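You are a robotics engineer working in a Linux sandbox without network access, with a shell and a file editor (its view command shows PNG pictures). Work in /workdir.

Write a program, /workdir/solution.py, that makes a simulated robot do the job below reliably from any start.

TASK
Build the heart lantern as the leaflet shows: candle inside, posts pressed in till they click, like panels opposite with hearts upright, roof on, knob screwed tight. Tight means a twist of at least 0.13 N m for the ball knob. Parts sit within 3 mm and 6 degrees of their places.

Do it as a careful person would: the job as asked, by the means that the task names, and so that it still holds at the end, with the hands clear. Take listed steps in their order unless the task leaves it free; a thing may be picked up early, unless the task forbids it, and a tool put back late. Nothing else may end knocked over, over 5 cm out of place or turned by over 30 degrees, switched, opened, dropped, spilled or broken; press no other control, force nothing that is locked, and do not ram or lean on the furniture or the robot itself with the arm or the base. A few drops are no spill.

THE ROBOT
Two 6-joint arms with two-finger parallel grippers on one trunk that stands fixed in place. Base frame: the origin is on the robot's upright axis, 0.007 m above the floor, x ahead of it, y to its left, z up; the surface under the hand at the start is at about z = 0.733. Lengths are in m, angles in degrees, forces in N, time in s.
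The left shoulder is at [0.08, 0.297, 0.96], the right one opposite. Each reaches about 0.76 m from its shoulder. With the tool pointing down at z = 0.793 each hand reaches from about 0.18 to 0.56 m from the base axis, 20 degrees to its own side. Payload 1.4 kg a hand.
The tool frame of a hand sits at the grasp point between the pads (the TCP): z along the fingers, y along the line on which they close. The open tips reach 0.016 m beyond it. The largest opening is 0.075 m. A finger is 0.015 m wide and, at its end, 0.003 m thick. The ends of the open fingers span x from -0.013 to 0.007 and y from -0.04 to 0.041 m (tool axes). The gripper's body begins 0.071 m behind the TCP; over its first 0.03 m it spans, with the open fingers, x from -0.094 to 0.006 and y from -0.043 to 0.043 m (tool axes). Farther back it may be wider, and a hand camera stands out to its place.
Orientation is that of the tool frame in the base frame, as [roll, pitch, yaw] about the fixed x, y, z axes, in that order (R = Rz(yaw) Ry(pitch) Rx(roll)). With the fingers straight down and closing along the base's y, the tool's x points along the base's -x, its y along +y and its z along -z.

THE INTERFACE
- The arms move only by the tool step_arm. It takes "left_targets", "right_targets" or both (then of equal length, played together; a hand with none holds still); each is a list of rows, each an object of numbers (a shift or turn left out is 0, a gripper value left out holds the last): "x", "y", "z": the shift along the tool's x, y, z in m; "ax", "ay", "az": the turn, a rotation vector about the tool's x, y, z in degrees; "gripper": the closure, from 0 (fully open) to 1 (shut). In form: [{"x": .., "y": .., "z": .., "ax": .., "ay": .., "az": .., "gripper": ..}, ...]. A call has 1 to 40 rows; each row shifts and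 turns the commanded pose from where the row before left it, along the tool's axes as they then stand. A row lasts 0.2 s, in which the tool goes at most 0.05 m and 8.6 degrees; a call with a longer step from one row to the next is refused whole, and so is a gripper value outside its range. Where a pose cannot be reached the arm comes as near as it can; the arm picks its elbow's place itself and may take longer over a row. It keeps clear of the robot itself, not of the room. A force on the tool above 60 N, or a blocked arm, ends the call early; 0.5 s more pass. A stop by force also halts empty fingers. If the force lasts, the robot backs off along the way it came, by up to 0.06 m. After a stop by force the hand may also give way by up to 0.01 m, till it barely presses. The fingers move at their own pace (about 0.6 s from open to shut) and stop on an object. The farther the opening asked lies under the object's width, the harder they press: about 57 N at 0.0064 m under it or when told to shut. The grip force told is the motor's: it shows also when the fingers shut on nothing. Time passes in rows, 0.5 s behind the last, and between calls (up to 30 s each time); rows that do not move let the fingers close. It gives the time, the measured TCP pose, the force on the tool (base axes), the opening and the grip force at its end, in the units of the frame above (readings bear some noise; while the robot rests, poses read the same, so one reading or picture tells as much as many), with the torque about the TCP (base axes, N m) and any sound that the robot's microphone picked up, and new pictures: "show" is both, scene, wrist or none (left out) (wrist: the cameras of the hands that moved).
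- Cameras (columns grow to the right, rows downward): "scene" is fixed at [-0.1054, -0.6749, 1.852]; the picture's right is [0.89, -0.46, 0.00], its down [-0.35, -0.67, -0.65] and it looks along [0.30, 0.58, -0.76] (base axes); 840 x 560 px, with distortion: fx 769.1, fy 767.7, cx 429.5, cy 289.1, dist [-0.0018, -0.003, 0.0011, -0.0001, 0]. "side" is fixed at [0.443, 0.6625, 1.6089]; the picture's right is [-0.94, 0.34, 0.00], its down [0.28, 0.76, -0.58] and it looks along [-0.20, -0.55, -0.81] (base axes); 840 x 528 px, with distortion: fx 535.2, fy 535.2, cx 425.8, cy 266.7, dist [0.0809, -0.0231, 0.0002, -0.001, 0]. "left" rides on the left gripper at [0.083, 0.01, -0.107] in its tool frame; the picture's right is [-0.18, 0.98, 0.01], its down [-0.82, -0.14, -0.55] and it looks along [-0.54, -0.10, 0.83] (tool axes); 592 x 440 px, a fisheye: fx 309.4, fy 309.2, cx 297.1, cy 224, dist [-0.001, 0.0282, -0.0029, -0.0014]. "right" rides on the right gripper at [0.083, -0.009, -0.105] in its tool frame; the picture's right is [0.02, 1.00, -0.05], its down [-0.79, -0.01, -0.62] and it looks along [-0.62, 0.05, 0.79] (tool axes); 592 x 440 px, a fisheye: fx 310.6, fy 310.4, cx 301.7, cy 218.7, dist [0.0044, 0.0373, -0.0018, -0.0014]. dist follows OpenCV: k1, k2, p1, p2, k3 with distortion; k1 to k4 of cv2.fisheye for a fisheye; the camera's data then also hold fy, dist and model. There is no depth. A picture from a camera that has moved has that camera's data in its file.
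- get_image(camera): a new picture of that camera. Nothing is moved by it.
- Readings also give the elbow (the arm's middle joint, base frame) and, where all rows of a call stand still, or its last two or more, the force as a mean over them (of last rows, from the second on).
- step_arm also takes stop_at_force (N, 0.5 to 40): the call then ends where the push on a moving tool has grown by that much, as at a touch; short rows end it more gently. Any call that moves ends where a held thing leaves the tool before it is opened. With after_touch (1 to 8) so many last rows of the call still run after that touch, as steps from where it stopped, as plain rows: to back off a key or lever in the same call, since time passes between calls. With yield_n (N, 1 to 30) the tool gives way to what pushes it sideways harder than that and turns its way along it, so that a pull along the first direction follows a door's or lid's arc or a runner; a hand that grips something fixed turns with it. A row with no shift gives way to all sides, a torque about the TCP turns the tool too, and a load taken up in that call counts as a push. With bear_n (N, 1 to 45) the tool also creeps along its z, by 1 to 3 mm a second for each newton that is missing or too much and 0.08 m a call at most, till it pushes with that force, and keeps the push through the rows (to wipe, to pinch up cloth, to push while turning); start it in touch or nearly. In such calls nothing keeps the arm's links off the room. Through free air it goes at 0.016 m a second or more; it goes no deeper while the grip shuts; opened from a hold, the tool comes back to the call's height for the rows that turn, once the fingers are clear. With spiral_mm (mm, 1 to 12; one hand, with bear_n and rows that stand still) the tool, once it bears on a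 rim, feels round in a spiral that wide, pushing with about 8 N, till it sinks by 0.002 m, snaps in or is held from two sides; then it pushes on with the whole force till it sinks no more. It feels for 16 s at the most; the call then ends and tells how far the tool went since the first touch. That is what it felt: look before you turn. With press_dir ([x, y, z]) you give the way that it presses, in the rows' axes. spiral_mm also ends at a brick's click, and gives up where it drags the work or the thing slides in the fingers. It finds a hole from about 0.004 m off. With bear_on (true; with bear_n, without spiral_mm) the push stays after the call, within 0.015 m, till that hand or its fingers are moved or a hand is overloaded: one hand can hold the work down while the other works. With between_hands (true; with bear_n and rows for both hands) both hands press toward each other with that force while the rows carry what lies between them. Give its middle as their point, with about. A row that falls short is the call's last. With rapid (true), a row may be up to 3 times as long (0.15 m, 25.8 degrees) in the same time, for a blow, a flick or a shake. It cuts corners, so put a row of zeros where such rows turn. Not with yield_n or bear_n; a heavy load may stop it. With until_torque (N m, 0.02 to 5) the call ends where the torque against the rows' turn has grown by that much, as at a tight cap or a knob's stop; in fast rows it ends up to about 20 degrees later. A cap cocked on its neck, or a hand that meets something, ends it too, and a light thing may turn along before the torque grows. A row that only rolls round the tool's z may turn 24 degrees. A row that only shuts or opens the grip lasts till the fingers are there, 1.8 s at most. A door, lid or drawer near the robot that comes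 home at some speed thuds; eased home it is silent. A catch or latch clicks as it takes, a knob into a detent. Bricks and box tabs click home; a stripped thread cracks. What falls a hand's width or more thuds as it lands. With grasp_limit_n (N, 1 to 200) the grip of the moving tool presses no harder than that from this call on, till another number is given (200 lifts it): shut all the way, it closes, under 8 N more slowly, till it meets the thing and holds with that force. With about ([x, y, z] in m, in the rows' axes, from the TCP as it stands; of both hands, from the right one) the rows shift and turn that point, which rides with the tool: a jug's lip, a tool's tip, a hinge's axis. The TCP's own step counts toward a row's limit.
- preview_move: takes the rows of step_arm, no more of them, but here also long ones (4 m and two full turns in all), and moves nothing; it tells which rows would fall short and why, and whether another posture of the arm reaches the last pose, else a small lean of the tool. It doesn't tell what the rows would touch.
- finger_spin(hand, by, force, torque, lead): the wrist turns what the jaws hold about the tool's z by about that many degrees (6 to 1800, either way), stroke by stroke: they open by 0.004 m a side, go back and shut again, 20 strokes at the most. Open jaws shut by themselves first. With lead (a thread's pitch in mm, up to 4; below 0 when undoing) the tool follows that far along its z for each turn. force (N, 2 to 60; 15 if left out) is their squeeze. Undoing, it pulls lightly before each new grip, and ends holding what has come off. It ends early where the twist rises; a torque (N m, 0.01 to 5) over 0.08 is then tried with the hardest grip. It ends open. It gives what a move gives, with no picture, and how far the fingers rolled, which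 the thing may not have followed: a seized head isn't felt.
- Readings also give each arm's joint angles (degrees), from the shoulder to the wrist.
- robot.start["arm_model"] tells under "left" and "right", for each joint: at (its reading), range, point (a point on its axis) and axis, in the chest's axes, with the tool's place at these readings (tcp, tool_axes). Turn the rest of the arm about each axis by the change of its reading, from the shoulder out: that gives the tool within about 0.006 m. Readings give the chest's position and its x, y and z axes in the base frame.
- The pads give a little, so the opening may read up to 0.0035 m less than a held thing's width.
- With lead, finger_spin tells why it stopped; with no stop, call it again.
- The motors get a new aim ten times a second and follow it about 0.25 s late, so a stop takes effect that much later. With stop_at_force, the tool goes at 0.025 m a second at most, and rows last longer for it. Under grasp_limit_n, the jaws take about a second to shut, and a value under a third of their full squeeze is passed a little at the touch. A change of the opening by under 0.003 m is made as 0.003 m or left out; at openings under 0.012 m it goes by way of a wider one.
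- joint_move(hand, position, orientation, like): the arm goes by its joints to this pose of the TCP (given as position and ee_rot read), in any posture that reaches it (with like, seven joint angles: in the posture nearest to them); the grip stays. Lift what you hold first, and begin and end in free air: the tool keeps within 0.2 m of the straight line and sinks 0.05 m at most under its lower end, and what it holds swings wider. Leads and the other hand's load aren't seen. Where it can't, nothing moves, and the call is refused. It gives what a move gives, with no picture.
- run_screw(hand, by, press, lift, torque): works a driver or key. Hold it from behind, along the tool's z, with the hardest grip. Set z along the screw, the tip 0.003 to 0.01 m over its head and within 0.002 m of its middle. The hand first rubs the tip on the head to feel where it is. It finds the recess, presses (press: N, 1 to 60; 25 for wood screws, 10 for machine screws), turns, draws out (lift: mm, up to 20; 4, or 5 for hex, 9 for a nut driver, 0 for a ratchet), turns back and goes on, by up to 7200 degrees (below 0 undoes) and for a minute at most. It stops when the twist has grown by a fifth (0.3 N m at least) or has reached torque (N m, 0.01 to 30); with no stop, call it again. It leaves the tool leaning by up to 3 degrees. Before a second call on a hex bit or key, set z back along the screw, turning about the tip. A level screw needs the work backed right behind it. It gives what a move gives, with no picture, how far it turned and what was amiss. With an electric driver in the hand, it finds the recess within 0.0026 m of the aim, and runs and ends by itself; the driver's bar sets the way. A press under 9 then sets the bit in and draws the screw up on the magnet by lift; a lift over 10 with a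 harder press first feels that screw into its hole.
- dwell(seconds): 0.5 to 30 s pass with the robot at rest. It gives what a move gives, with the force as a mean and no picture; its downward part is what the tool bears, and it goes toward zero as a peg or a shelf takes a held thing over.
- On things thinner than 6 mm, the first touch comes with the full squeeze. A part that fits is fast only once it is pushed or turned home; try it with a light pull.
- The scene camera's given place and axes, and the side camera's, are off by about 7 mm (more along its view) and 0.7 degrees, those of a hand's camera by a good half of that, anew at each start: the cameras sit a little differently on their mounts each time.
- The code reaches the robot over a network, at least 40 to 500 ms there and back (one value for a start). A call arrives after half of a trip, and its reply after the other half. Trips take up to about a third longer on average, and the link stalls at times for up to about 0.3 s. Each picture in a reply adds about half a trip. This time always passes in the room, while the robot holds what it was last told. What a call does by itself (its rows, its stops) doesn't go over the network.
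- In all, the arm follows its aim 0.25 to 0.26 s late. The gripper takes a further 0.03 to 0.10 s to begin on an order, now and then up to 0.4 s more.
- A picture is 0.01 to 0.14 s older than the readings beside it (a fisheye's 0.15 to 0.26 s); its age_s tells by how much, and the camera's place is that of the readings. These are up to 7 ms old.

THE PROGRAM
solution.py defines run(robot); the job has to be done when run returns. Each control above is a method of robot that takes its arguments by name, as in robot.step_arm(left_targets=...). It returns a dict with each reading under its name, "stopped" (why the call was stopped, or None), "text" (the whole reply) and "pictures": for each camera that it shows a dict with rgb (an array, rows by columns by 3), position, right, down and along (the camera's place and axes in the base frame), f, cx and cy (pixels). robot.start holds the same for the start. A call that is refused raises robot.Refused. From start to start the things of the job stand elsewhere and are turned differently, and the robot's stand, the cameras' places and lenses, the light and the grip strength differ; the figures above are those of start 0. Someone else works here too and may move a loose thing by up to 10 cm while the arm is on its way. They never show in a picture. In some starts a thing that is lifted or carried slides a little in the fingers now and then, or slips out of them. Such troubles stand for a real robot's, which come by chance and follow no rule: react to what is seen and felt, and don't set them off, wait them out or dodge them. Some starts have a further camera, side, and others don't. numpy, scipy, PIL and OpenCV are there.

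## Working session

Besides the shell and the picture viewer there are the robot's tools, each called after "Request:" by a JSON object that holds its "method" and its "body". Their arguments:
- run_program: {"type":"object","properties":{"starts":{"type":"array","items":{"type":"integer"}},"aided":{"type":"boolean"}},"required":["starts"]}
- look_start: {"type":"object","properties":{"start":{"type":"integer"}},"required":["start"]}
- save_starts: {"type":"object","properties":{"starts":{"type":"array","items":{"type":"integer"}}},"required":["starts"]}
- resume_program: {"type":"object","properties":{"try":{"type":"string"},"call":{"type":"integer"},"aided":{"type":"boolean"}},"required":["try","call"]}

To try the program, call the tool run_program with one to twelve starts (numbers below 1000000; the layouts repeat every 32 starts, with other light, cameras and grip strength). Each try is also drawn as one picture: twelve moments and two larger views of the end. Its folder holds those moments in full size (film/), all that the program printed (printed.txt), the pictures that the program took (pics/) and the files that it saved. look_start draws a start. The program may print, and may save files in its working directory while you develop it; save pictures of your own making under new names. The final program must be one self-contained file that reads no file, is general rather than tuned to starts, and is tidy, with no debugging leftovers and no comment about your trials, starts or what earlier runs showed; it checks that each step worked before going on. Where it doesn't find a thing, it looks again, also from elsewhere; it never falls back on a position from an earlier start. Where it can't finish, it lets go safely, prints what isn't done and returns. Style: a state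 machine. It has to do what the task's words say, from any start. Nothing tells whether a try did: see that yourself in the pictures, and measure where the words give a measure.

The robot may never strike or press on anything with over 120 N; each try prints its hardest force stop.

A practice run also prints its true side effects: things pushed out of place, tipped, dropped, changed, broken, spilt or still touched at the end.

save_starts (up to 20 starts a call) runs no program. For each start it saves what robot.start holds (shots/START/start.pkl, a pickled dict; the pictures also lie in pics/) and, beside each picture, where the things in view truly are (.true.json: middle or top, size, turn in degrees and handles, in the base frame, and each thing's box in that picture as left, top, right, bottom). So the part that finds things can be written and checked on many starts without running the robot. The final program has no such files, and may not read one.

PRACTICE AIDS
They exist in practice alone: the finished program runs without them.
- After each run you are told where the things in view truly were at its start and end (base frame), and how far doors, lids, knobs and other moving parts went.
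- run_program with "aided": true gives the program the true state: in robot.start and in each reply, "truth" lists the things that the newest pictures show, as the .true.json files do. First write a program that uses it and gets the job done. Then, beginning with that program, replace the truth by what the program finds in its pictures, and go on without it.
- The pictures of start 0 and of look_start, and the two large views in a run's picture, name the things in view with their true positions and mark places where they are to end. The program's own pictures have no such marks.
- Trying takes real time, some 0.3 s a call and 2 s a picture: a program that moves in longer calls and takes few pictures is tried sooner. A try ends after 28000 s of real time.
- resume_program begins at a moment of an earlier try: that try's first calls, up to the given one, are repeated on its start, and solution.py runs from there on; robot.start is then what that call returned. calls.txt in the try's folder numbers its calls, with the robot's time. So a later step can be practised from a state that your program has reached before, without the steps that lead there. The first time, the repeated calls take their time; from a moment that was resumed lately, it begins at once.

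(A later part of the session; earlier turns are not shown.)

```bash
cd /workdir && wc src/* && cat src/00_head.py src/10_geometry.py src/20_arm.py
```

```text
   27   154   901 src/00_head.py
  110   455  3757 src/10_geometry.py
  130  1011  7970 src/20_arm.py
  187  1401  9024 src/30_shapes.py
  179  1286 10187 src/40_vision.py
  311  1873 16507 src/50_world.py
  232  1368 12335 src/60_motion.py
  233  1624 12936 src/65_plan.py
  112   509  4803 src/70_job.py
 1521  9681 78420 total
"""Builds the heart lantern: candle, four posts, four panels, roof and ball knob.

The hand cameras survey the table. Edge models of the parts are fitted to their
pictures, which also measures how far the soft arms lie from their readings.
A state machine (class Job) then fetches each part, lines it up by sight, puts
it in by feel and looks whether it sits before it goes on to the next.

Lengths are in m, joint angles in degrees and rotation vectors in radians.
A pose is a 4 x 4 matrix; most functions also take stacks of poses.
"""
import copy
import itertools

import cv2
import numpy as np
from scipy.linalg import block_diag
from scipy.sparse.csgraph import dijkstra
from scipy.spatial.transform import Rotation

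MM = 0.001
DEG = np.pi / 180
X, Y, Z = np.eye(3)
RANDOM = np.random.default_rng(0)


class Setback(Exception):
    """A step did not work; the text says what was seen or felt."""
# ---------------------------------------------------------------- geometry

def length(vectors):
    return np.sqrt(np.einsum("...i,...i", vectors, vectors))


def unit(vectors):
    vectors = np.asarray(vectors)
    return vectors / (length(vectors)[..., None] + 1e-12)


def pose(place=(0, 0, 0), turn=(0, 0, 0)):
    """The pose with this origin and this rotation vector."""
    place, turn = np.asarray(place, float), np.array(turn, float)
    result = np.zeros(np.broadcast_shapes(place.shape, turn.shape)[:-1] + (4, 4))
    result[..., :3, :3] = Rotation.from_rotvec(turn.reshape(-1, 3)).as_matrix().reshape(turn.shape + (3,))
    result[..., :3, 3] = place
    result[..., 3, 3] = 1
    return result


def turned(axis, degrees):
    return pose(turn=np.multiply.outer(np.multiply(degrees, DEG), axis))


def raised(frame, height):
    return pose(np.multiply.outer(height, Z)) @ frame


def inverse(frame):
    return np.linalg.inv(frame)


def rotate(frame, vectors):
    return vectors @ np.swapaxes(frame[..., :3, :3], -1, -2)


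def carry(frame, points):
    """Points (rows) of a frame, seen from that frame's parent."""
    return rotate(frame, points) + frame[..., None, :3, 3]


def nudged(frame, step):
    """The frame shifted by step[:3] and turned about its origin by step[3:], both in its parent's axes."""
    result = pose(turn=step[..., 3:]) @ frame
    result[..., :3, 3] = frame[..., :3, 3] + step[..., :3]
    return result


def offset(start, end):
    """The step that nudges start to end."""
    turn = end[..., :3, :3] @ np.swapaxes(start[..., :3, :3], -1, -2)
    shift = end[..., :3, 3] - start[..., :3, 3]
    vector = Rotation.from_matrix(turn.reshape(-1, 3, 3)).as_rotvec()
    return np.concatenate([shift, vector.reshape(shift.shape)], -1)


def lever(pivot):
    """The matrix that makes a step about the origin out of a step about the pivot."""
    matrix = np.eye(6)
    matrix[:3, 3:] = np.cross(np.eye(3), pivot)
    return matrix


def spread(shift_mm, turn_degrees, pivot=(0, 0, 0)):
    """The matrix that makes likely steps out of six standard normal numbers."""
    return lever(pivot) * np.r_[np.ones(3) * shift_mm * MM, np.ones(3) * turn_degrees * DEG]


def pointing(yaw, tilt):
    """A tool that points down, leans by tilt toward the heading yaw, and closes level."""
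    return turned(Z, yaw) @ turned(Y, 180 - np.asarray(tilt))


def heading(frame):
    return np.arctan2(frame[..., 1, 0], frame[..., 0, 0]) / DEG


def lean(frame):
    return np.arccos(np.clip(frame[..., 2, 2], -1, 1)) / DEG


def grid(*axes):
    """All combinations of the given values, one to a row."""
    return np.stack(np.meshgrid(*axes, indexing="ij"), -1).reshape(-1, len(axes)).astype(float)


class Box:
    """A solid that hides things and is in the way; pad rounds it off outward."""

    def __init__(self, frame, low, high, pad=0.0):
        self.frame = frame @ pose(np.add(low, high) / 2)
        self.inward = inverse(self.frame)
        self.half = np.abs(np.subtract(high, low)) / 2
        self.pad = pad

    def distance(self, points):
        outside = np.abs(carry(self.inward, points)) - self.half
        return length(np.maximum(outside, 0)) + np.minimum(outside.max(-1), 0) - self.pad

    def depth(self, eye, rays):
        """How far each ray from the eye runs before it meets the box."""
        origin, rays = carry(self.inward, eye[None]).T, self.inward[:3, :3] @ rays.T + 1e-9
        wall = np.sign(rays) * (self.half[:, None] - 0.2 * MM)
        enter, leave = ((-wall - origin) / rays).max(0), ((wall - origin) / rays).min(0)
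        return np.where((enter < leave) & (enter > 0), enter, np.inf)


def free_depth(boxes, eye, rays):
    return np.min([box.depth(eye, rays) for box in boxes], 0)
# ---------------------------------------------------------------- arms

FULL_GAP = 0.075
# A finger's cross sections in tool axes (mm): z, far edge x, near edge x, thickness.
FINGER = np.array([(14.5, -7.5, 6, 3), (7, -13.5, 6, 4), (-2, -20.5, 6.5, 5.5), (-12, -27, 7, 7.5),
                   (-24, -35, 8, 12), (-38, -44, 9, 17), (-54, -54, 10, 22), (-68, -63, 11, 23)])
# Balls that fill the gripper's body and motor (mm): x, y, z, radius.
BODY = np.r_[grid((-72, -44, -16), (-21, 21), (-92,), (25,)), grid((-84, -44, -4), (-33, 0, 33), (-81, -102), (13,)),
             grid((-44,), (0,), (-135, -170), (32,))]
LINK_RADIUS = 0.048
# What is unknown about an arm: each joint's zero and gain, the wrist's sag and slack under
# load, the shoulder's pose and the tool's pose.
ERROR_MEAN = np.r_[np.zeros(12), 0.4, 0.3, 0.2, 0.04, 0.04, 0, 0, 0, 0, 0, -0.9 * DEG, np.zeros(7)]
ERROR_SIZE = np.r_[0.4, 0.5, 0.7, 2, 1.5, 2, np.full(6, 0.08), np.full(3, 0.4), np.full(3, 0.1),
                   np.diag(spread((8, 2.5, 3), (0.2, 0.5, 0.3))), np.diag(spread(2, (0.3, 0.3, 1.3)))]
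STIFFNESS = np.array([80, 80, 80, 10, 10, 10]) * DEG  # N m for each degree that a joint trails its command
JOINT_PLAY = np.array([0.12, 0.05, 0.06, 0.1, 0.1, 0.1])


class Arm:
    """One arm: its kinematics, its bulk, its camera, and how it stands now."""

    def __init__(self, name, start):
        model, joints, chest = start["arm_model"][name], [0, 1, 3, 4, 5, 6], np.array(start["chest position"])
        self.name = name
        self.side = 1 if name == "left" else -1
        self.rest = np.array(model["at"])[joints]
        self.limits = np.array(model["range"])[joints]
        self.pivots = np.array(model["point"])[joints] + chest
        self.axes = unit(np.array(model["axis"])[joints])
        self.tool = pose(model["tcp"] + chest, Rotation.from_matrix(np.transpose(model["tool_axes"])).as_rotvec())
        along = np.linalg.lstsq(self.axes[4:].T, self.pivots[5] - self.pivots[4], rcond=None)[0]
        self.pivots[4:] = self.pivots[4] + along[0] * self.axes[4]
        self.pivots[0, 2] = self.pivots[1, 2]
        self.wrist = carry(inverse(self.tool), self.pivots[4:5])[0]
        self.lengths = length(np.diff(self.pivots[:5], axis=0))
        plain = self.plain_angles(self.tool)[0]
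        self.signs = np.sign(self.plain_angles(self.forward(self.rest + 1))[0] - plain)
        self.zeros = self.rest - self.signs * plain
        self.read(start)
        self.command = self.reading
        camera = start["pictures"][name]
        view = Rotation.from_matrix(np.transpose([camera["right"], camera["down"], camera["along"]]))
        self.mount = inverse(self.reading) @ pose(camera["position"], view.as_rotvec())
        self.lens = Lens(camera)
        self.play = np.zeros(6)

    def read(self, reply):
        turn = Rotation.from_euler("xyz", reply[self.name + "_ee_rot"], degrees=True)
        self.reading = pose(reply[self.name + "_position"], turn.as_rotvec())
        self.angles = self.solve(self.reading)[0]
        self.gap = reply[self.name + "_finger_gap"]
        self.force = np.array(reply[self.name + "_wrist_force"])
        self.torque = np.array(reply[self.name + "_moment"])

    def links(self, angles):
        """How each link has moved from the rest posture."""
        turns = pose(self.pivots, self.axes * (angles - self.rest)[..., None] * DEG) @ pose(-self.pivots)
        return list(itertools.accumulate(np.moveaxis(turns, -3, 0), np.matmul))

    def forward(self, angles):
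        return self.links(angles)[-1] @ self.tool

    def plain_angles(self, tool):
        """The joint angles counted from the upright, and how far the wrist lies out of reach."""
        shoulder, upper, fore, hand = self.lengths
        wrist = tool[..., :3, :3] @ self.wrist + tool[..., :3, 3] - self.pivots[0]
        swing = np.arctan2(wrist[..., 1], wrist[..., 0])
        cos, sin = np.cos(swing)[..., None], np.sin(swing)[..., None]
        outward = tool[..., 0, :3] * cos + tool[..., 1, :3] * sin
        across = tool[..., 1, :3] * cos - tool[..., 0, :3] * sin
        pitch = np.arctan2(outward[..., 2], -tool[..., 2, 2])
        out = length(wrist[..., :2]) - shoulder - hand * np.sin(pitch)
        up = wrist[..., 2] + hand * np.cos(pitch)
        span = np.hypot(out, up)
        bend = np.arccos(np.clip((span ** 2 - upper ** 2 - fore ** 2) / (2 * upper * fore), -1, 1))
        lift = np.arctan2(out, up) - np.arctan2(fore * np.sin(bend), upper + fore * np.cos(bend))
        angles = [swing, lift, bend, np.pi - pitch - lift - bend, np.arcsin(np.clip(across[..., 2], -1, 1)),
                  np.arctan2(across[..., 0], across[..., 1])]
        return np.stack(angles, -1) / DEG, np.maximum(span - upper - fore, 0)

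    def solve(self, tool):
        """The joint angles for a tool pose, and how many degrees they keep from their limits."""
        plain, beyond = self.plain_angles(tool)
        angles = plain * self.signs + self.zeros
        room = np.minimum(angles - self.limits[:, 0], self.limits[:, 1] - angles)
        room[..., 2] -= 15 + beyond / MM
        return angles, room.min(-1)

    def pressing(self, reading, force):
        """The command under which the tool, held up at this reading, presses straight down with this force."""
        angles = self.solve(reading)[0]
        rise = (self.forward(angles + np.eye(6) * 0.01) - self.forward(angles))[:, 2, 3] / (0.01 * DEG)
        return reading @ inverse(self.forward(angles)) @ self.forward(angles - np.multiply.outer(force, rise / STIFFNESS))

    def true_pose(self, angles, errors, play=0.0):
        """Where the tool is when the joints read these angles."""
        links = self.links(angles)
        weight = carry(links[-1] @ self.tool, np.array([[-0.042, 0, -0.12]]))
        load = np.concatenate([9.8 * np.cross(weight - carry(links[j], self.pivots[j:j + 1]),
                                              rotate(links[j], self.axes[j:j + 1]))[..., 2] for j in (3, 4, 5)], -1)
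        zero, gain, sag, slack, stand, mount = np.split(errors, [6, 12, 15, 18, 24], -1)
        bent = angles + play + zero + gain * (angles - self.rest) / 50
        bent[..., 3:] += sag * load + slack * np.tanh(load / 0.03)
        shoulder = nudged(pose(self.pivots[0]), stand) @ pose(-self.pivots[0])
        return shoulder @ self.forward(bent) @ pose(mount[..., :3], mount[..., 3:])

    def hand_balls(self, gap):
        """Balls (x, y, z, radius in tool axes) that fill the fingers, the body and the camera."""
        balls = [(x, side * (gap / MM + thick) / 2, z, thick / 2) for z, far, near, thick in FINGER
                 for x in np.linspace(far + thick / 2, near - thick / 2, 4) for side in (1, -1)]
        camera = self.mount[:3, 3] / MM + (2, 0, -16)
        rod = np.linspace((-5, 0, -125, 9), (*camera, 9), 5)
        return np.r_[balls, BODY, rod, [(*camera, 23)]] * MM

    def link_centres(self, angles):
        """Points along the upper arm, the forearm and the wrist."""
        links = self.links(angles)
        return np.concatenate([carry(links[j], np.linspace(self.pivots[j + 1], self.pivots[j], count, endpoint=False))
                               for j, count in ((1, 3), (2, 5), (3, 1))], -2)

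    def boxes(self, angles, tool, gap, pad=0.0):
        solids = [((-95, -44, -113), (7, 44, -70)), ((-72, -28, -190), (-16, 28, -113))]
        for (z, far, near, thick), end in zip(FINGER[1::2], np.r_[16, FINGER[1::2, 0]]):
            solids += [((far, side * gap / MM / 2, z), (near, side * (gap / MM / 2 + thick), end)) for side in (1, -1)]
        camera = self.mount[:3, 3] / MM
        solids += [(camera - (14, 15, 31), camera + (17, 15, 1)), ((-16, -10, -132), (camera[0], 10, -120))]
        boxes = [Box(tool, *np.multiply(solid, MM), pad) for solid in solids]
        half = np.full(3, 0.7 * LINK_RADIUS)
        return boxes + [Box(pose(centre), -half, half, pad + 0.2 * LINK_RADIUS) for centre in self.link_centres(angles)]
```

```bash
cd /workdir && cat src/50_world.py src/60_motion.py
```

```text
# ---------------------------------------------------------------- what is known

KIT = (BASE, CANDLE, *[POST] * 4, *PANELS * 2, ROOF, KNOB, POST_RACK, PANEL_RACK)
TABLE = grid(np.arange(0.13, 0.76, 0.005), np.arange(-0.66, 0.66, 0.005), (0,))
PLATFORM = Box(pose(), (-0.1, -0.41, 0.79), (0.164, 0.41, 0.868))
TRUNK = Box(pose(), (-0.11, -0.06, 0.8), (0.02, 0.06, 1.7))
ROUGH_LEVEL = 0.748
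RECOGNISED = 0.35  # the least likeness of a part that is found
DOUBTFUL, SURE = 0.45, 0.85  # shares of a part's edges that lie on edges in the pictures


class Part:
    """A thing of the kit. Its pose counts from its holder (an arm's tool or the lantern's base), if any."""

    def __init__(self, shape, columns):
        self.shape, self.columns = shape, columns
        self.pose = None
        self.holder = None
        self.seat = None


class Moment:
    """Pictures, and how both arms stood when they were taken."""

    def __init__(self, arms, pictures):
        self.pictures = pictures
        self.angles = {arm: arm.angles for arm in arms}
        self.gaps = {arm: arm.gap for arm in arms}
        self.play = {arm: np.zeros(6) for arm in arms}


class World:
    """One joint estimate of the kit's scale, the arms' errors and the parts' poses."""

    def __init__(self, arms):
        self.arms = arms
        count = len(ERROR_MEAN)
        self.columns = {arm: slice(1 + k * count, 1 + (k + 1) * count) for k, arm in enumerate(arms)}
        first = 1 + 2 * count
        self.parts = [Part(shape, slice(first + 6 * k, first + 6 * k + 6)) for k, shape in enumerate(KIT)]
        self.base = self.parts[0]
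        self.scale = 1.0
        self.errors = {arm: ERROR_MEAN.copy() for arm in arms}
        self.first_doubt = np.diag(np.r_[0.06, ERROR_SIZE, ERROR_SIZE, np.full(6 * len(KIT), 0.01)] ** 2)
        self.doubt = self.first_doubt.copy()
        self.level = ROUGH_LEVEL
        self.board = None

    def known(self):
        return [part for part in self.parts if part.pose is not None]

    def kind(self, *shapes):
        return [part for part in self.parts if part.shape in shapes]

    def locate(self, place):
        return place.frame if place.seat is None else self.base.pose @ place.frame

    def hand(self, arm, moment=None):
        angles, play = (moment.angles[arm], moment.play[arm]) if moment else (arm.angles, arm.play)
        return arm.true_pose(angles, self.errors[arm], play)

    def place(self, part, moment=None):
        if part.holder in self.arms:
            return self.hand(part.holder, moment) @ part.pose
        return part.holder.pose @ part.pose if part.holder else part.pose

    def reading_for(self, arm, tool, rounds=3):
        """What the arm has to read for its tool to be truly there."""
        reading = tool
        for _ in range(rounds):
            angles = arm.solve(reading)[0]
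            reading = tool @ inverse(arm.true_pose(angles, self.errors[arm], arm.play)) @ arm.forward(angles)
        return reading

    def put(self, part, frame, steps, holder=None):
        """Takes a part to be at this pose, whatever was known of it."""
        part.pose, part.holder = frame, holder
        self.doubt[part.columns] = self.doubt[:, part.columns] = 0
        self.loosen(part, steps)

    def loosen(self, part, steps):
        self.doubt[part.columns, part.columns] += steps @ steps.T + 1e-10 * np.eye(6)

    def part_boxes(self, part, frame):
        size = self.scale * MM
        return [Box(frame, *np.multiply(solid, size), part.shape.pad * size) for solid in part.shape.solids]

    def blockers(self, moment, but=None):
        boxes = [PLATFORM]
        for arm in self.arms:
            boxes += arm.boxes(moment.angles[arm], self.hand(arm, moment), moment.gaps[arm])
        for part in self.known():
            if but is None or but not in (part, part.holder):
                boxes += self.part_boxes(part, self.place(part, moment))
        return boxes

    def views(self, moments, but=None):
        """The moments' pictures, each with its camera's pose and the depth to all known things but one."""
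        for moment in moments:
            boxes = self.blockers(moment, but)
            for picture in moment.pictures:
                picture.camera = self.hand(picture.arm, moment) @ picture.arm.mount
                picture.block(boxes)
        return [picture for moment in moments for picture in moment.pictures]

    def fit(self, moments, reaches=(6, 4, 3, 2, 2), hints=None):
        """Updates the estimate so that the parts' edges fall on those in the pictures.

        Each round looks for edges within its reach, in pixels. With hints (for each picture,
        a pose in its camera's axes) the base is drawn toward those instead.
        Returns for each part the share of its visible edges that agree with the pictures.
        """
        size = len(self.doubt)
        prior = block_diag(np.linalg.inv(self.doubt), np.diag(np.tile(JOINT_PLAY ** -2.0, 2 * len(moments))))
        plays = {key: slice(size + 6 * k, size + 6 * k + 6)
                 for k, key in enumerate(itertools.product(moments, self.arms))}
        moved = np.r_[np.zeros(size), np.concatenate([moment.play[arm] for moment, arm in plays])]
        for reach in reaches:
            curvature, pull = prior.copy(), -prior @ moved
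            hits = {part: [] for part in self.parts}
            for moment in moments:
                holders = {arm: self.hand_rates(arm, moment, plays[moment, arm], len(moved)) for arm in self.arms}
                holders[None] = pose(), 0
                holders[self.base] = self.base.pose, lever(self.base.pose[:3, 3]) @ np.eye(len(moved))[self.base.columns]
                for part, rates, misses, weights, chain, agree in self.evidence(moment, holders, reach, hints):
                    curvature += chain.T @ (rates.T * weights @ rates) @ chain
                    pull += chain.T @ (rates.T @ (weights * misses))
                    hits[part].extend(agree)
            step = np.linalg.solve(curvature, pull)
            moved += step
            self.scale += step[0]
            for arm in self.arms:
                self.errors[arm] = self.errors[arm] + step[self.columns[arm]]
            for part in self.known():
                part.pose = nudged(part.pose, step[part.columns])
            for (moment, arm), columns in plays.items():
                moment.play[arm] = moved[columns].copy()
        self.doubt = np.linalg.inv(curvature)[:size, :size]
        self.doubt = (self.doubt + self.doubt.T) / 2
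        hits[self.base] += [hit for part in self.parts if part.holder is self.base for hit in hits[part]]
        return {part: sum(agree) / (len(agree) + 2) for part, agree in hits.items()}

    def hand_rates(self, arm, moment, play_columns, width):
        """The hand's pose, and its step about the base frame's origin for each unknown."""
        trials = self.errors[arm] + np.r_[np.zeros((1, len(ERROR_MEAN))), np.eye(len(ERROR_MEAN)) * 1e-5]
        tools = arm.true_pose(moment.angles[arm], trials, moment.play[arm])
        rates = np.zeros((6, width))
        rates[:, self.columns[arm]] = lever(tools[0, :3, 3]) @ offset(tools[0], tools[1:]).T / 1e-5
        rates[:, play_columns] = rates[:, self.columns[arm]][:, :6]
        return tools[0], rates

    def evidence(self, moment, holders, reach, hints):
        """For each part in each picture: its edges' misses, and how they hang on the unknowns."""
        boxes = self.blockers(moment)
        for picture in moment.pictures:
            tool, camera_rates = holders[picture.arm]
            camera, lens, parts = tool @ picture.arm.mount, picture.lens, self.known()
            parents = [holders[part.holder] for part in parts]
            outlines = [outline(part.shape.edges, self.scale, inverse(camera) @ parent @ part.pose)
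                        for part, (parent, _) in zip(parts, parents)]
            points = np.concatenate([points for points, _, _ in outlines])
            free = free_depth(boxes, camera[:3, 3], rotate(camera, unit(points))) > length(points) - 2 * MM
            free = np.split(free & lens.shows(points, lens.pixels(points)),
                            np.cumsum([len(part.shape.edges) for part in parts]))
            for part, (parent, parent_rates), (points, directions, facing), seen in zip(parts, parents, outlines, free):
                seen = seen & facing
                if seen.sum() < 6:
                    continue
                points, frame = points[seen].astype(float), parent @ part.pose
                pixels = lens.pixels(points)
                normals = unit(lens.pixels(points + directions[seen] * 1e-4) - pixels)[:, ::-1] * (-1, 1)
                slopes = np.stack([((lens.pixels(points + axis * 1e-5) - pixels) * normals).sum(1) / 1e-5
                                   for axis in camera[:3, :3]], 1)
                if hints:
                    hinted = lens.pixels(outline(part.shape.edges, 1, hints[picture])[0][seen])
                    misses, contrast = ((hinted - pixels) * normals).sum(1), 4
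                else:
                    misses, contrast = picture.nearest_edges(pixels, normals, reach)
                weights = (np.minimum(contrast / 10, 1) ** 2 / (1 + (4 * misses / reach) ** 2)
                           / (0.4 ** 2 + (0.4 * MM * length(slopes)) ** 2))
                arms = rotate(frame, part.shape.edges[seen, :3] * MM)
                growth = (carry(camera, points) - frame[:3, 3]) / self.scale
                rates = np.c_[slopes, np.cross(frame[:3, 3] + arms * self.scale, slopes), (growth * slopes).sum(1)]
                chain = np.r_[parent_rates - camera_rates, np.eye(1, camera_rates.shape[1])]
                chain[:6, part.columns] = lever(frame[:3, 3]) @ np.kron(np.eye(2), parent[:3, :3])
                yield part, rates, misses, weights, chain, (np.abs(misses) < 0.6 + 0.2 * MM * length(slopes)) & (contrast > 2.5)

    def saved(self, moment):
        return self.scale, dict(self.errors), self.doubt.copy(), dict(moment.play), [part.pose for part in self.parts]

    def restore(self, saved, moment):
        self.scale, self.errors, self.doubt, moment.play, poses = map(copy.copy, saved)
        for part, frame in zip(self.parts, poses):
            part.pose = frame

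    def update(self, moment, watched):
        """Takes in new pictures; watched gives, for the parts that matter now, how they may have moved.

        Returns those of them that are not there.
        """
        for arm in self.arms:
            self.doubt[self.columns[arm], self.columns[arm]] += np.diag((0.01 * ERROR_SIZE) ** 2)
        for part in self.known():
            self.loosen(part, watched.get(part, spread((0.2, 0.2, 0.05), (0.01, 0.01, 0.1))))
        before = self.saved(moment)
        agreement = self.fit([moment])
        missing = []
        for part, steps in watched.items():
            part.score = agreement[part], 0
            if agreement[part] > SURE:
                continue
            frame, fitted = self.place(part, moment), self.saved(moment)
            parent = frame @ inverse(part.pose)
            other, score = search(part.shape, self.scale, frame[None], 4 * np.kron(np.eye(2), parent[:3, :3]) @ steps,
                                  self.views([moment], but=part))
            self.restore(before, moment)
            part.pose = inverse(parent) @ other
            self.loosen(part, 2 * steps)
            jumped = self.saved(moment)
            second = self.fit([moment], (4, 3, 2, 2))
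            part.score = agreement[part], second[part], score
            if second[part] > agreement[part] + 0.05:
                before, agreement = jumped, second
            else:
                self.restore(fitted, moment)
            if agreement[part] < DOUBTFUL or (part is not self.base and score < RECOGNISED - 0.1):
                missing.append(part)
        if missing:
            self.restore(before, moment)
        for arm in self.arms:
            arm.play = moment.play[arm]
        self.level = self.base.pose[2, 3]
        return missing

    def calibrate(self, moments):
        """Finds the base in each picture by itself, and from that the arms' errors."""
        found = {}
        for moment in moments:
            picture, = self.views([moment])
            frame = detect(BASE, 1, TABLE + Z * self.level, [picture], tilt=1.5)[0]
            steps = spread(1.5, 1.5)
            steps[:3, 2] = (frame[:3, 3] - picture.camera[:3, 3]) * 0.04
            frame, score = search(BASE, 1, frame[None], steps, [picture])
            if score > RECOGNISED:
                found[moment] = frame
        if len(found) < 4:
            raise Setback("the base is not in sight")
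        frames = np.array(list(found.values()))
        middle = frames[length(frames[:, None, :2, 3] - frames[:, :2, 3]).sum(1).argmin()]
        hints = {}
        for moment, frame in found.items():
            if length(frame[:2, 3] - middle[:2, 3]) < 0.08:
                frame = frame @ turned(Z, 90 * np.round((heading(middle) - heading(frame)) / 90))
                hints[moment.pictures[0]] = inverse(moment.pictures[0].camera) @ frame
        moments = [moment for moment in found if moment.pictures[0] in hints]
        self.put(self.base, pose((*middle[:2, 3], self.level)) @ turned(Z, heading(middle)),
                 spread((40, 40, 10), (0, 0, 10)))
        doubt = self.doubt.copy()
        self.fit(moments, (400, 100, 30, 10, 10), hints)
        self.doubt = doubt.copy()
        self.fit(moments, (8, 5, 3, 2))
        self.doubt = doubt
        self.level = self.base.pose[2, 3]

    def find(self, part, moments, spots=TABLE):
        """Looks for a part that stands loose on one of the spots; tells whether it is there."""
        part.pose = part.holder = None
        spots = spots + Z * (self.level + 8 * MM * (part.shape in (POST, *PANELS)))
        for other in self.known():
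            if {part.shape, other.shape}.isdisjoint((POST_RACK, PANEL_RACK)):
                box = self.part_boxes(other, self.place(other))[0]
                spots = spots[box.distance(spots + Z * 10 * MM) > 8 * MM]
        frame, score = detect(part.shape, self.scale, spots, self.views(moments))
        part.score = score
        if score > RECOGNISED:
            tilt = {ROOF: 3, POST: 1, PINK_PANEL: 1, GREY_PANEL: 1, CANDLE: 1}.get(part.shape, 0.1)
            self.put(part, frame, spread(4, (tilt, tilt, 4)))
        return part.pose is not None

    def find_board(self, moments):
        """The board that the kit lies on, as a flat box."""
        blue = evidence_at("board", TABLE + Z * self.level, self.views(moments)) > 0.5
        mask = np.uint8(blue).reshape(len(np.unique(TABLE[:, 0])), -1)
        spots = TABLE[cv2.morphologyEx(mask, cv2.MORPH_OPEN, np.ones((4, 4))).ravel() > 0]
        if len(spots):
            middle, size, angle = cv2.minAreaRect(np.float32(spots[:, :2]))
            half = np.r_[size, 0] / 2
            self.board = Box(pose((*middle, self.level)) @ turned(Z, angle), -half, half)


def calibrate_camera(arm, pictures):
    """Takes the camera's place on the hand, and its white balance, from the wide open fingers."""
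    picture = Picture(arm, np.mean([picture.rgb for picture in pictures], 0).astype(np.uint8))
    steps = spread(3, 0.2, arm.mount[:3, 3])
    frame = search(FINGERS, 1, pose(grid(*[np.arange(-9, 10, 1.5) * MM] * 3)), steps / 4, [picture])[0]

    def pixels(numbers, ahead=0.0):
        points = (FINGERS.edges[:, :3] + FINGERS.edges[:, 3:6] * ahead) * MM
        return arm.lens.pixels(carry(inverse(arm.mount) @ nudged(pose(), steps @ numbers), points))

    numbers = np.linalg.solve(steps, offset(pose(), frame))
    for reach in (4, 3, 2, 2):
        here = pixels(numbers)
        normals = unit(pixels(numbers, 0.1) - here)[:, ::-1] * (-1, 1)
        misses, contrast = picture.nearest_edges(here, normals, reach)
        weights = 3 * np.minimum(contrast / 10, 1) ** 2 / (1 + (4 * misses / reach) ** 2)
        rates = np.array([((pixels(numbers + step) - here) * normals).sum(1) / 0.01 for step in np.eye(6) * 0.01])
        numbers += np.linalg.solve(rates * weights @ rates.T + np.eye(6), rates @ (weights * misses) - numbers)
    arm.mount = inverse(nudged(pose(), steps @ numbers)) @ arm.mount
    backs = grid((8,), (-48, -45, -42, 42, 45, 48), np.arange(-54, -34, 3)) * MM
    arm.lens.white = np.median(picture.sample(picture.tint, carry(inverse(arm.mount), backs))[0], 0)[:2]
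# ---------------------------------------------------------------- moving

TRAVEL_ROOM = 0.02
AMPLE_ROOM = 0.03
ARM_TO_ARM = 0.04
# Joint swings (degrees) that shake an arm out of its friction.
SHAKE = np.array([0.6, 1.0, 1.0, 0.9, 0.7, 1.0])
LIGHT_TOUCH = 2.5  # N


class Mover:
    """Drives the arms around what the World knows of."""

    def __init__(self, robot, world):
        self.robot, self.world = robot, world
        self.text = ""

    def call(self, name, **arguments):
        try:
            reply = getattr(self.robot, name)(**arguments)
        except self.robot.Refused as refusal:
            raise Setback(f"{name} was refused: {refusal}") from refusal
        for arm in self.world.arms:
            arm.read(reply)
        self.text += reply["text"]
        return reply

    def follow(self, arm, commands, gap=None, **options):
        """Leads the arm through these commanded poses; returns why it stopped early, or None."""
        rows, reached, here = [], [], arm.command
        for command in commands:
            start, step = here, offset(here, command)
            count = int(max(length(step[:3]) / 0.035, length(step[3:]) / (7.5 * DEG))) + 1
            for k in range(1, count + 1):
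                local = offset(pose(), inverse(here) @ nudged(start, step * k / count))
                shift, turn = local[:3].round(4), (local[3:] / DEG).round(1)
                rows.append(dict(zip(("x", "y", "z", "ax", "ay", "az"), np.r_[shift, turn].tolist())))
                here = here @ pose(shift, turn * DEG)
                reached.append(here)
        if gap is not None:
            rows[0]["gripper"] = float(np.clip(1 - gap / FULL_GAP, 0, 1))
        for first in range(0, len(rows), 40):
            reply = self.call("step_arm", **{arm.name + "_targets": rows[first:first + 40]}, **options)
            if reply["stopped"] or "out of reach" in reply["text"]:
                arm.command = arm.reading
                return reply["stopped"] or "out of reach"
            arm.command = reached[first:first + 40][-1]
        return None

    def grip(self, arm, gap, **options):
        self.follow(arm, [arm.command] * 3, gap, **options)

    def snapshot(self, *arms):
        self.call("dwell", seconds=0.5)
        pictures = [Picture(arm, self.robot.get_image(camera=arm.name)["pictures"][arm.name]["rgb"]) for arm in arms]
        return Moment(self.world.arms, pictures)

    def obstacles(self, but=()):
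        """Everything in the way but the arms, what they hold, and the given parts."""
        world = self.world
        boxes = [PLATFORM, TRUNK, Box(pose(), (0.1, -1, 0.5), (1.2, 1, world.level))]
        if any(part.pose is None for part in world.parts[:-2]):
            boxes.append(Box(pose(), (0.17, -0.7, 0.5), (0.9, 0.7, world.level + 0.155)))
        for part in world.known():
            if part.holder not in world.arms and part not in but:
                boxes += world.part_boxes(part, world.place(part))
        return boxes

    def other(self, arm):
        return self.world.arms[arm is self.world.arms[0]]

    def arm_boxes(self, arm, angles):
        """An arm in this posture, with what it holds, as an obstacle to the other one."""
        tool = arm.true_pose(angles, self.world.errors[arm])
        boxes = arm.boxes(angles, tool, arm.gap, ARM_TO_ARM)
        for part in self.world.known():
            if part.holder is arm:
                boxes += self.world.part_boxes(part, tool @ part.pose)
        return boxes

    def load_balls(self, part, frame):
        edges = part.shape.edges[::2]
        size = self.world.scale * MM
        return np.c_[carry(frame, edges[:, :3] * size), edges[:, 12] * size]

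    def room(self, arm, angles, balls, boxes, tools=None):
        """For each posture, how far the arm and the balls on its hand keep from the boxes."""
        if tools is None:
            tools = arm.true_pose(angles, self.world.errors[arm])
        links = arm.link_centres(angles)[:, 3:]
        centres = np.concatenate([carry(tools, balls[:, :3]), links], 1)
        radii = np.tile(np.r_[balls[:, 3], np.full(links.shape[1], LINK_RADIUS)], len(angles))
        points = centres.reshape(-1, 3)
        low, high = np.array(points.T - radii - AMPLE_ROOM, order="C"), np.array(points.T + radii + AMPLE_ROOM, order="C")
        room = np.full(len(points), AMPLE_ROOM)
        for box in boxes:
            middle, reach = box.frame[:3, 3:], np.abs(box.frame[:3, :3]) @ box.half[:, None] + box.pad
            near = np.flatnonzero(((high > middle - reach) & (low < middle + reach)).all(0))
            if len(near):
                room[near] = np.minimum(room[near], box.distance(points[near]) - radii[near])
        return room.reshape(centres.shape[:2]).min(1, initial=AMPLE_ROOM)

    def route(self, arm, goal):
        """Postures that lead from the present one to the goal through free air."""
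        other = self.other(arm)
        boxes = self.obstacles() + self.arm_boxes(other, other.angles)
        balls = np.concatenate([arm.hand_balls(arm.gap)] + [self.load_balls(part, part.pose)
                                                            for part in self.world.known() if part.holder is arm])
        ends = np.array([arm.solve(arm.command)[0], goal])
        end_room = self.room(arm, ends, balls, boxes)

        def free(postures):
            needed = (end_room + (length(postures[:, None] - ends) * 0.8 - 2) * MM).min(1)
            return self.room(arm, postures, balls, boxes) > np.minimum(needed, TRAVEL_ROOM)

        def between(first, second):
            return np.linspace(first, second, int(length(second - first) / 2.5) + 2)

        if free(between(*ends)).all():
            return ends
        nodes = np.linspace(*ends, 900) + RANDOM.standard_normal((900, 6)) * RANDOM.uniform(4, 35, (900, 1))
        above = arm.solve(raised(arm.forward(ends)[:, None], np.arange(0.02, 0.17, 0.02)).reshape(-1, 4, 4))[0]
        nodes = np.clip(np.r_[above, RANDOM.permutation(nodes)], arm.limits[:, 0] + 3, arm.limits[:, 1] - 3)
        nodes = nodes[(np.abs(arm.solve(arm.forward(nodes))[0] - nodes).max(1) < 1) & (nodes[:, 2] > 18)
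                      & (lean(arm.forward(nodes)) > 110)]
        nodes = np.r_[ends, nodes[free(nodes)][:120]]
        costs = length(nodes[:, None] - nodes) + 5
        checked = set()
        for _ in range(300):
            following = dijkstra(costs, indices=1, return_predecessors=True)[1]
            if following[0] < 0:
                break
            path = [0]
            while path[-1] != 1:
                path.append(following[path[-1]])
            for a, b in set(itertools.pairwise(path)) - checked:
                if not free(between(nodes[a], nodes[b])).all():
                    costs[a, b] = costs[b, a] = 0
                    break
                checked.add((a, b))
            else:
                return nodes[path]
        raise Setback(f"the {arm.name} arm finds no free way")

    def travel(self, arm, tool):
        """Takes the tool to a true pose, around all that is known."""
        arm.play = np.zeros(6)
        reading = self.world.reading_for(arm, tool)
        goal = np.clip(arm.solve(reading)[0], arm.limits[:, 0] + 1, arm.limits[:, 1] - 1)
        commands = []
        for first, second in itertools.pairwise(self.route(arm, goal)):
            postures = np.linspace(first, second, int(length(second - first) / 5) + 2)[1:]
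            commands += [*arm.forward(postures), arm.forward(second)]
        stopped = self.follow(arm, commands)
        if stopped:
            raise Setback(f"the {arm.name} arm was stopped on its way: {stopped}")

    def rest(self, arm):
        """Takes the arm up and out to its own side."""
        self.travel(arm, pose((0.26, 0.42 * arm.side, 1.02)) @ pointing(30 * arm.side, 15))

    def lift(self, arm, height, pace=0.006, **options):
        """Moves the tool straight up, or down for a height below 0, by pace in each row."""
        heights = np.linspace(0, height, int(abs(height) / pace) + 2)[1:]
        return self.follow(arm, raised(arm.command, heights), **options)

    def shake_along(self, arm, commands, sizes, tip=None, **options):
        """Follows the commands with all joints swinging to and fro, so that none stays stuck in its friction.

        The swings are matched so that the tip (tool axes) hardly moves.
        """
        angles = arm.solve(commands)[0]
        swings = grid(*[(1, -1)] * 6) * SHAKE
        tips = (arm.forward(angles[0] + np.r_[swings, np.zeros((1, 6))]) @ pose(0 * Z if tip is None else tip))[:, :3, 3]
        swing = swings[length(tips[:-1] - tips[-1]).argmin()] * RANDOM.choice((1, -1))
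        beats = np.multiply.outer(sizes * (-1) ** np.arange(len(commands)), swing)
        shaken = commands @ inverse(arm.forward(angles)) @ arm.forward(angles + beats)
        return self.follow(arm, [*shaken, commands[-1]], **options)

    def approach(self, arm, tool, tolerance, tip=None):
        """Goes straight to a true pose nearby, and shakes the arm till its tip has settled there."""
        wanted, at_tip = self.world.reading_for(arm, tool), pose(0 * Z if tip is None else tip)
        way = offset(arm.command, wanted)
        shares = np.linspace(0, 1, int(length(way[:3]) / 0.008) + 2)[1:, None]
        stopped = self.follow(arm, nudged(arm.command, shares * way))
        for attempt in range(6):
            miss = offset(arm.reading @ at_tip, wanted @ at_tip)
            say('   approach', attempt, mmdeg(miss).round(1))
            if stopped:
                raise Setback(f"the {arm.name} arm was stopped: {stopped}")
            if attempt == 5 or length(miss * (1, 1, 0.5, 0.04, 0.04, 0.04)) < tolerance * (1 + 0.2 * attempt):
                return
            stopped = self.shake_along(arm, np.array([wanted] * 14), np.linspace(1.6, 0.3, 14), tip)

    def slide(self, arm, tool, tip, force=0.0):
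        """Slides what the arm holds straight up or down to a true pose, and bears on it there with the force."""
        height = (self.world.hand(arm) - tool)[2, 3]
        way = self.world.reading_for(arm, raised(tool, np.linspace(height, 0, int(abs(height) / 0.005) + 6)))
        if force:
            way = np.r_[way, arm.pressing(way[-1], np.linspace(0, force, 7)[1:])]
        self.shake_along(arm, way, 0.8, tip)

    def vantage(self, arm, points, postures):
        """A tool pose from which the arm's camera sees the points, clear of the other arm's postures.

        It looks across the view that the other arm's camera has in the last of them.
        """
        other, count = self.other(arm), 4000
        tools = (pointing(RANDOM.uniform(-150, 150, count), RANDOM.uniform(5, 70, count))
                 @ turned(Z, RANDOM.uniform(-70, 70, count)))
        sights = unit(RANDOM.uniform((-0.45, -0.5, 1), (0.45, -0.15, 1), (count, 3))) * RANDOM.uniform(0.2, 0.5, (count, 1))
        middle = points.mean(0)
        tools = pose(middle - carry(tools @ arm.mount, sights[:, None])[:, 0]) @ tools
        angles, margins = arm.solve(tools)
        rays = unit(middle - (tools @ arm.mount)[:, :3, 3])
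        other_ray = unit((middle - (other.forward(postures[-1]) @ other.mount)[:3, 3]) * (1, 1, 0))
        merits = (-length(sights) / 0.12 - 1.5 * (rays @ other_ray) ** 2 - 6 * (rays[:, 2] + 0.55) ** 2
                  - length(angles - arm.angles) / 300)
        last = self.arm_boxes(other, postures[-1])
        boxes = self.obstacles() + [box for posture in (other.angles, *postures) for box in self.arm_boxes(other, posture)]
        order = np.argsort(-merits)
        order = order[margins[order] > 7]
        order = order[self.room(arm, angles[order], arm.hand_balls(arm.gap), boxes, tools[order]) >= AMPLE_ROOM][:40]
        if not len(order):
            raise Setback(f"the {arm.name} arm finds no place to look from")
        blockers = self.obstacles() + last
        for k in order:
            camera = tools[k] @ arm.mount
            local, sight = carry(inverse(camera), points), points - camera[:3, 3]
            depth = free_depth(blockers + arm.boxes(angles[k], tools[k], arm.gap), camera[:3, 3], unit(sight))
            merits[k] += 4 * np.mean(arm.lens.shows(local, arm.lens.pixels(local)) & (depth > length(sight) - 0.012))
        return tools[order[merits[order].argmax()]]
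```

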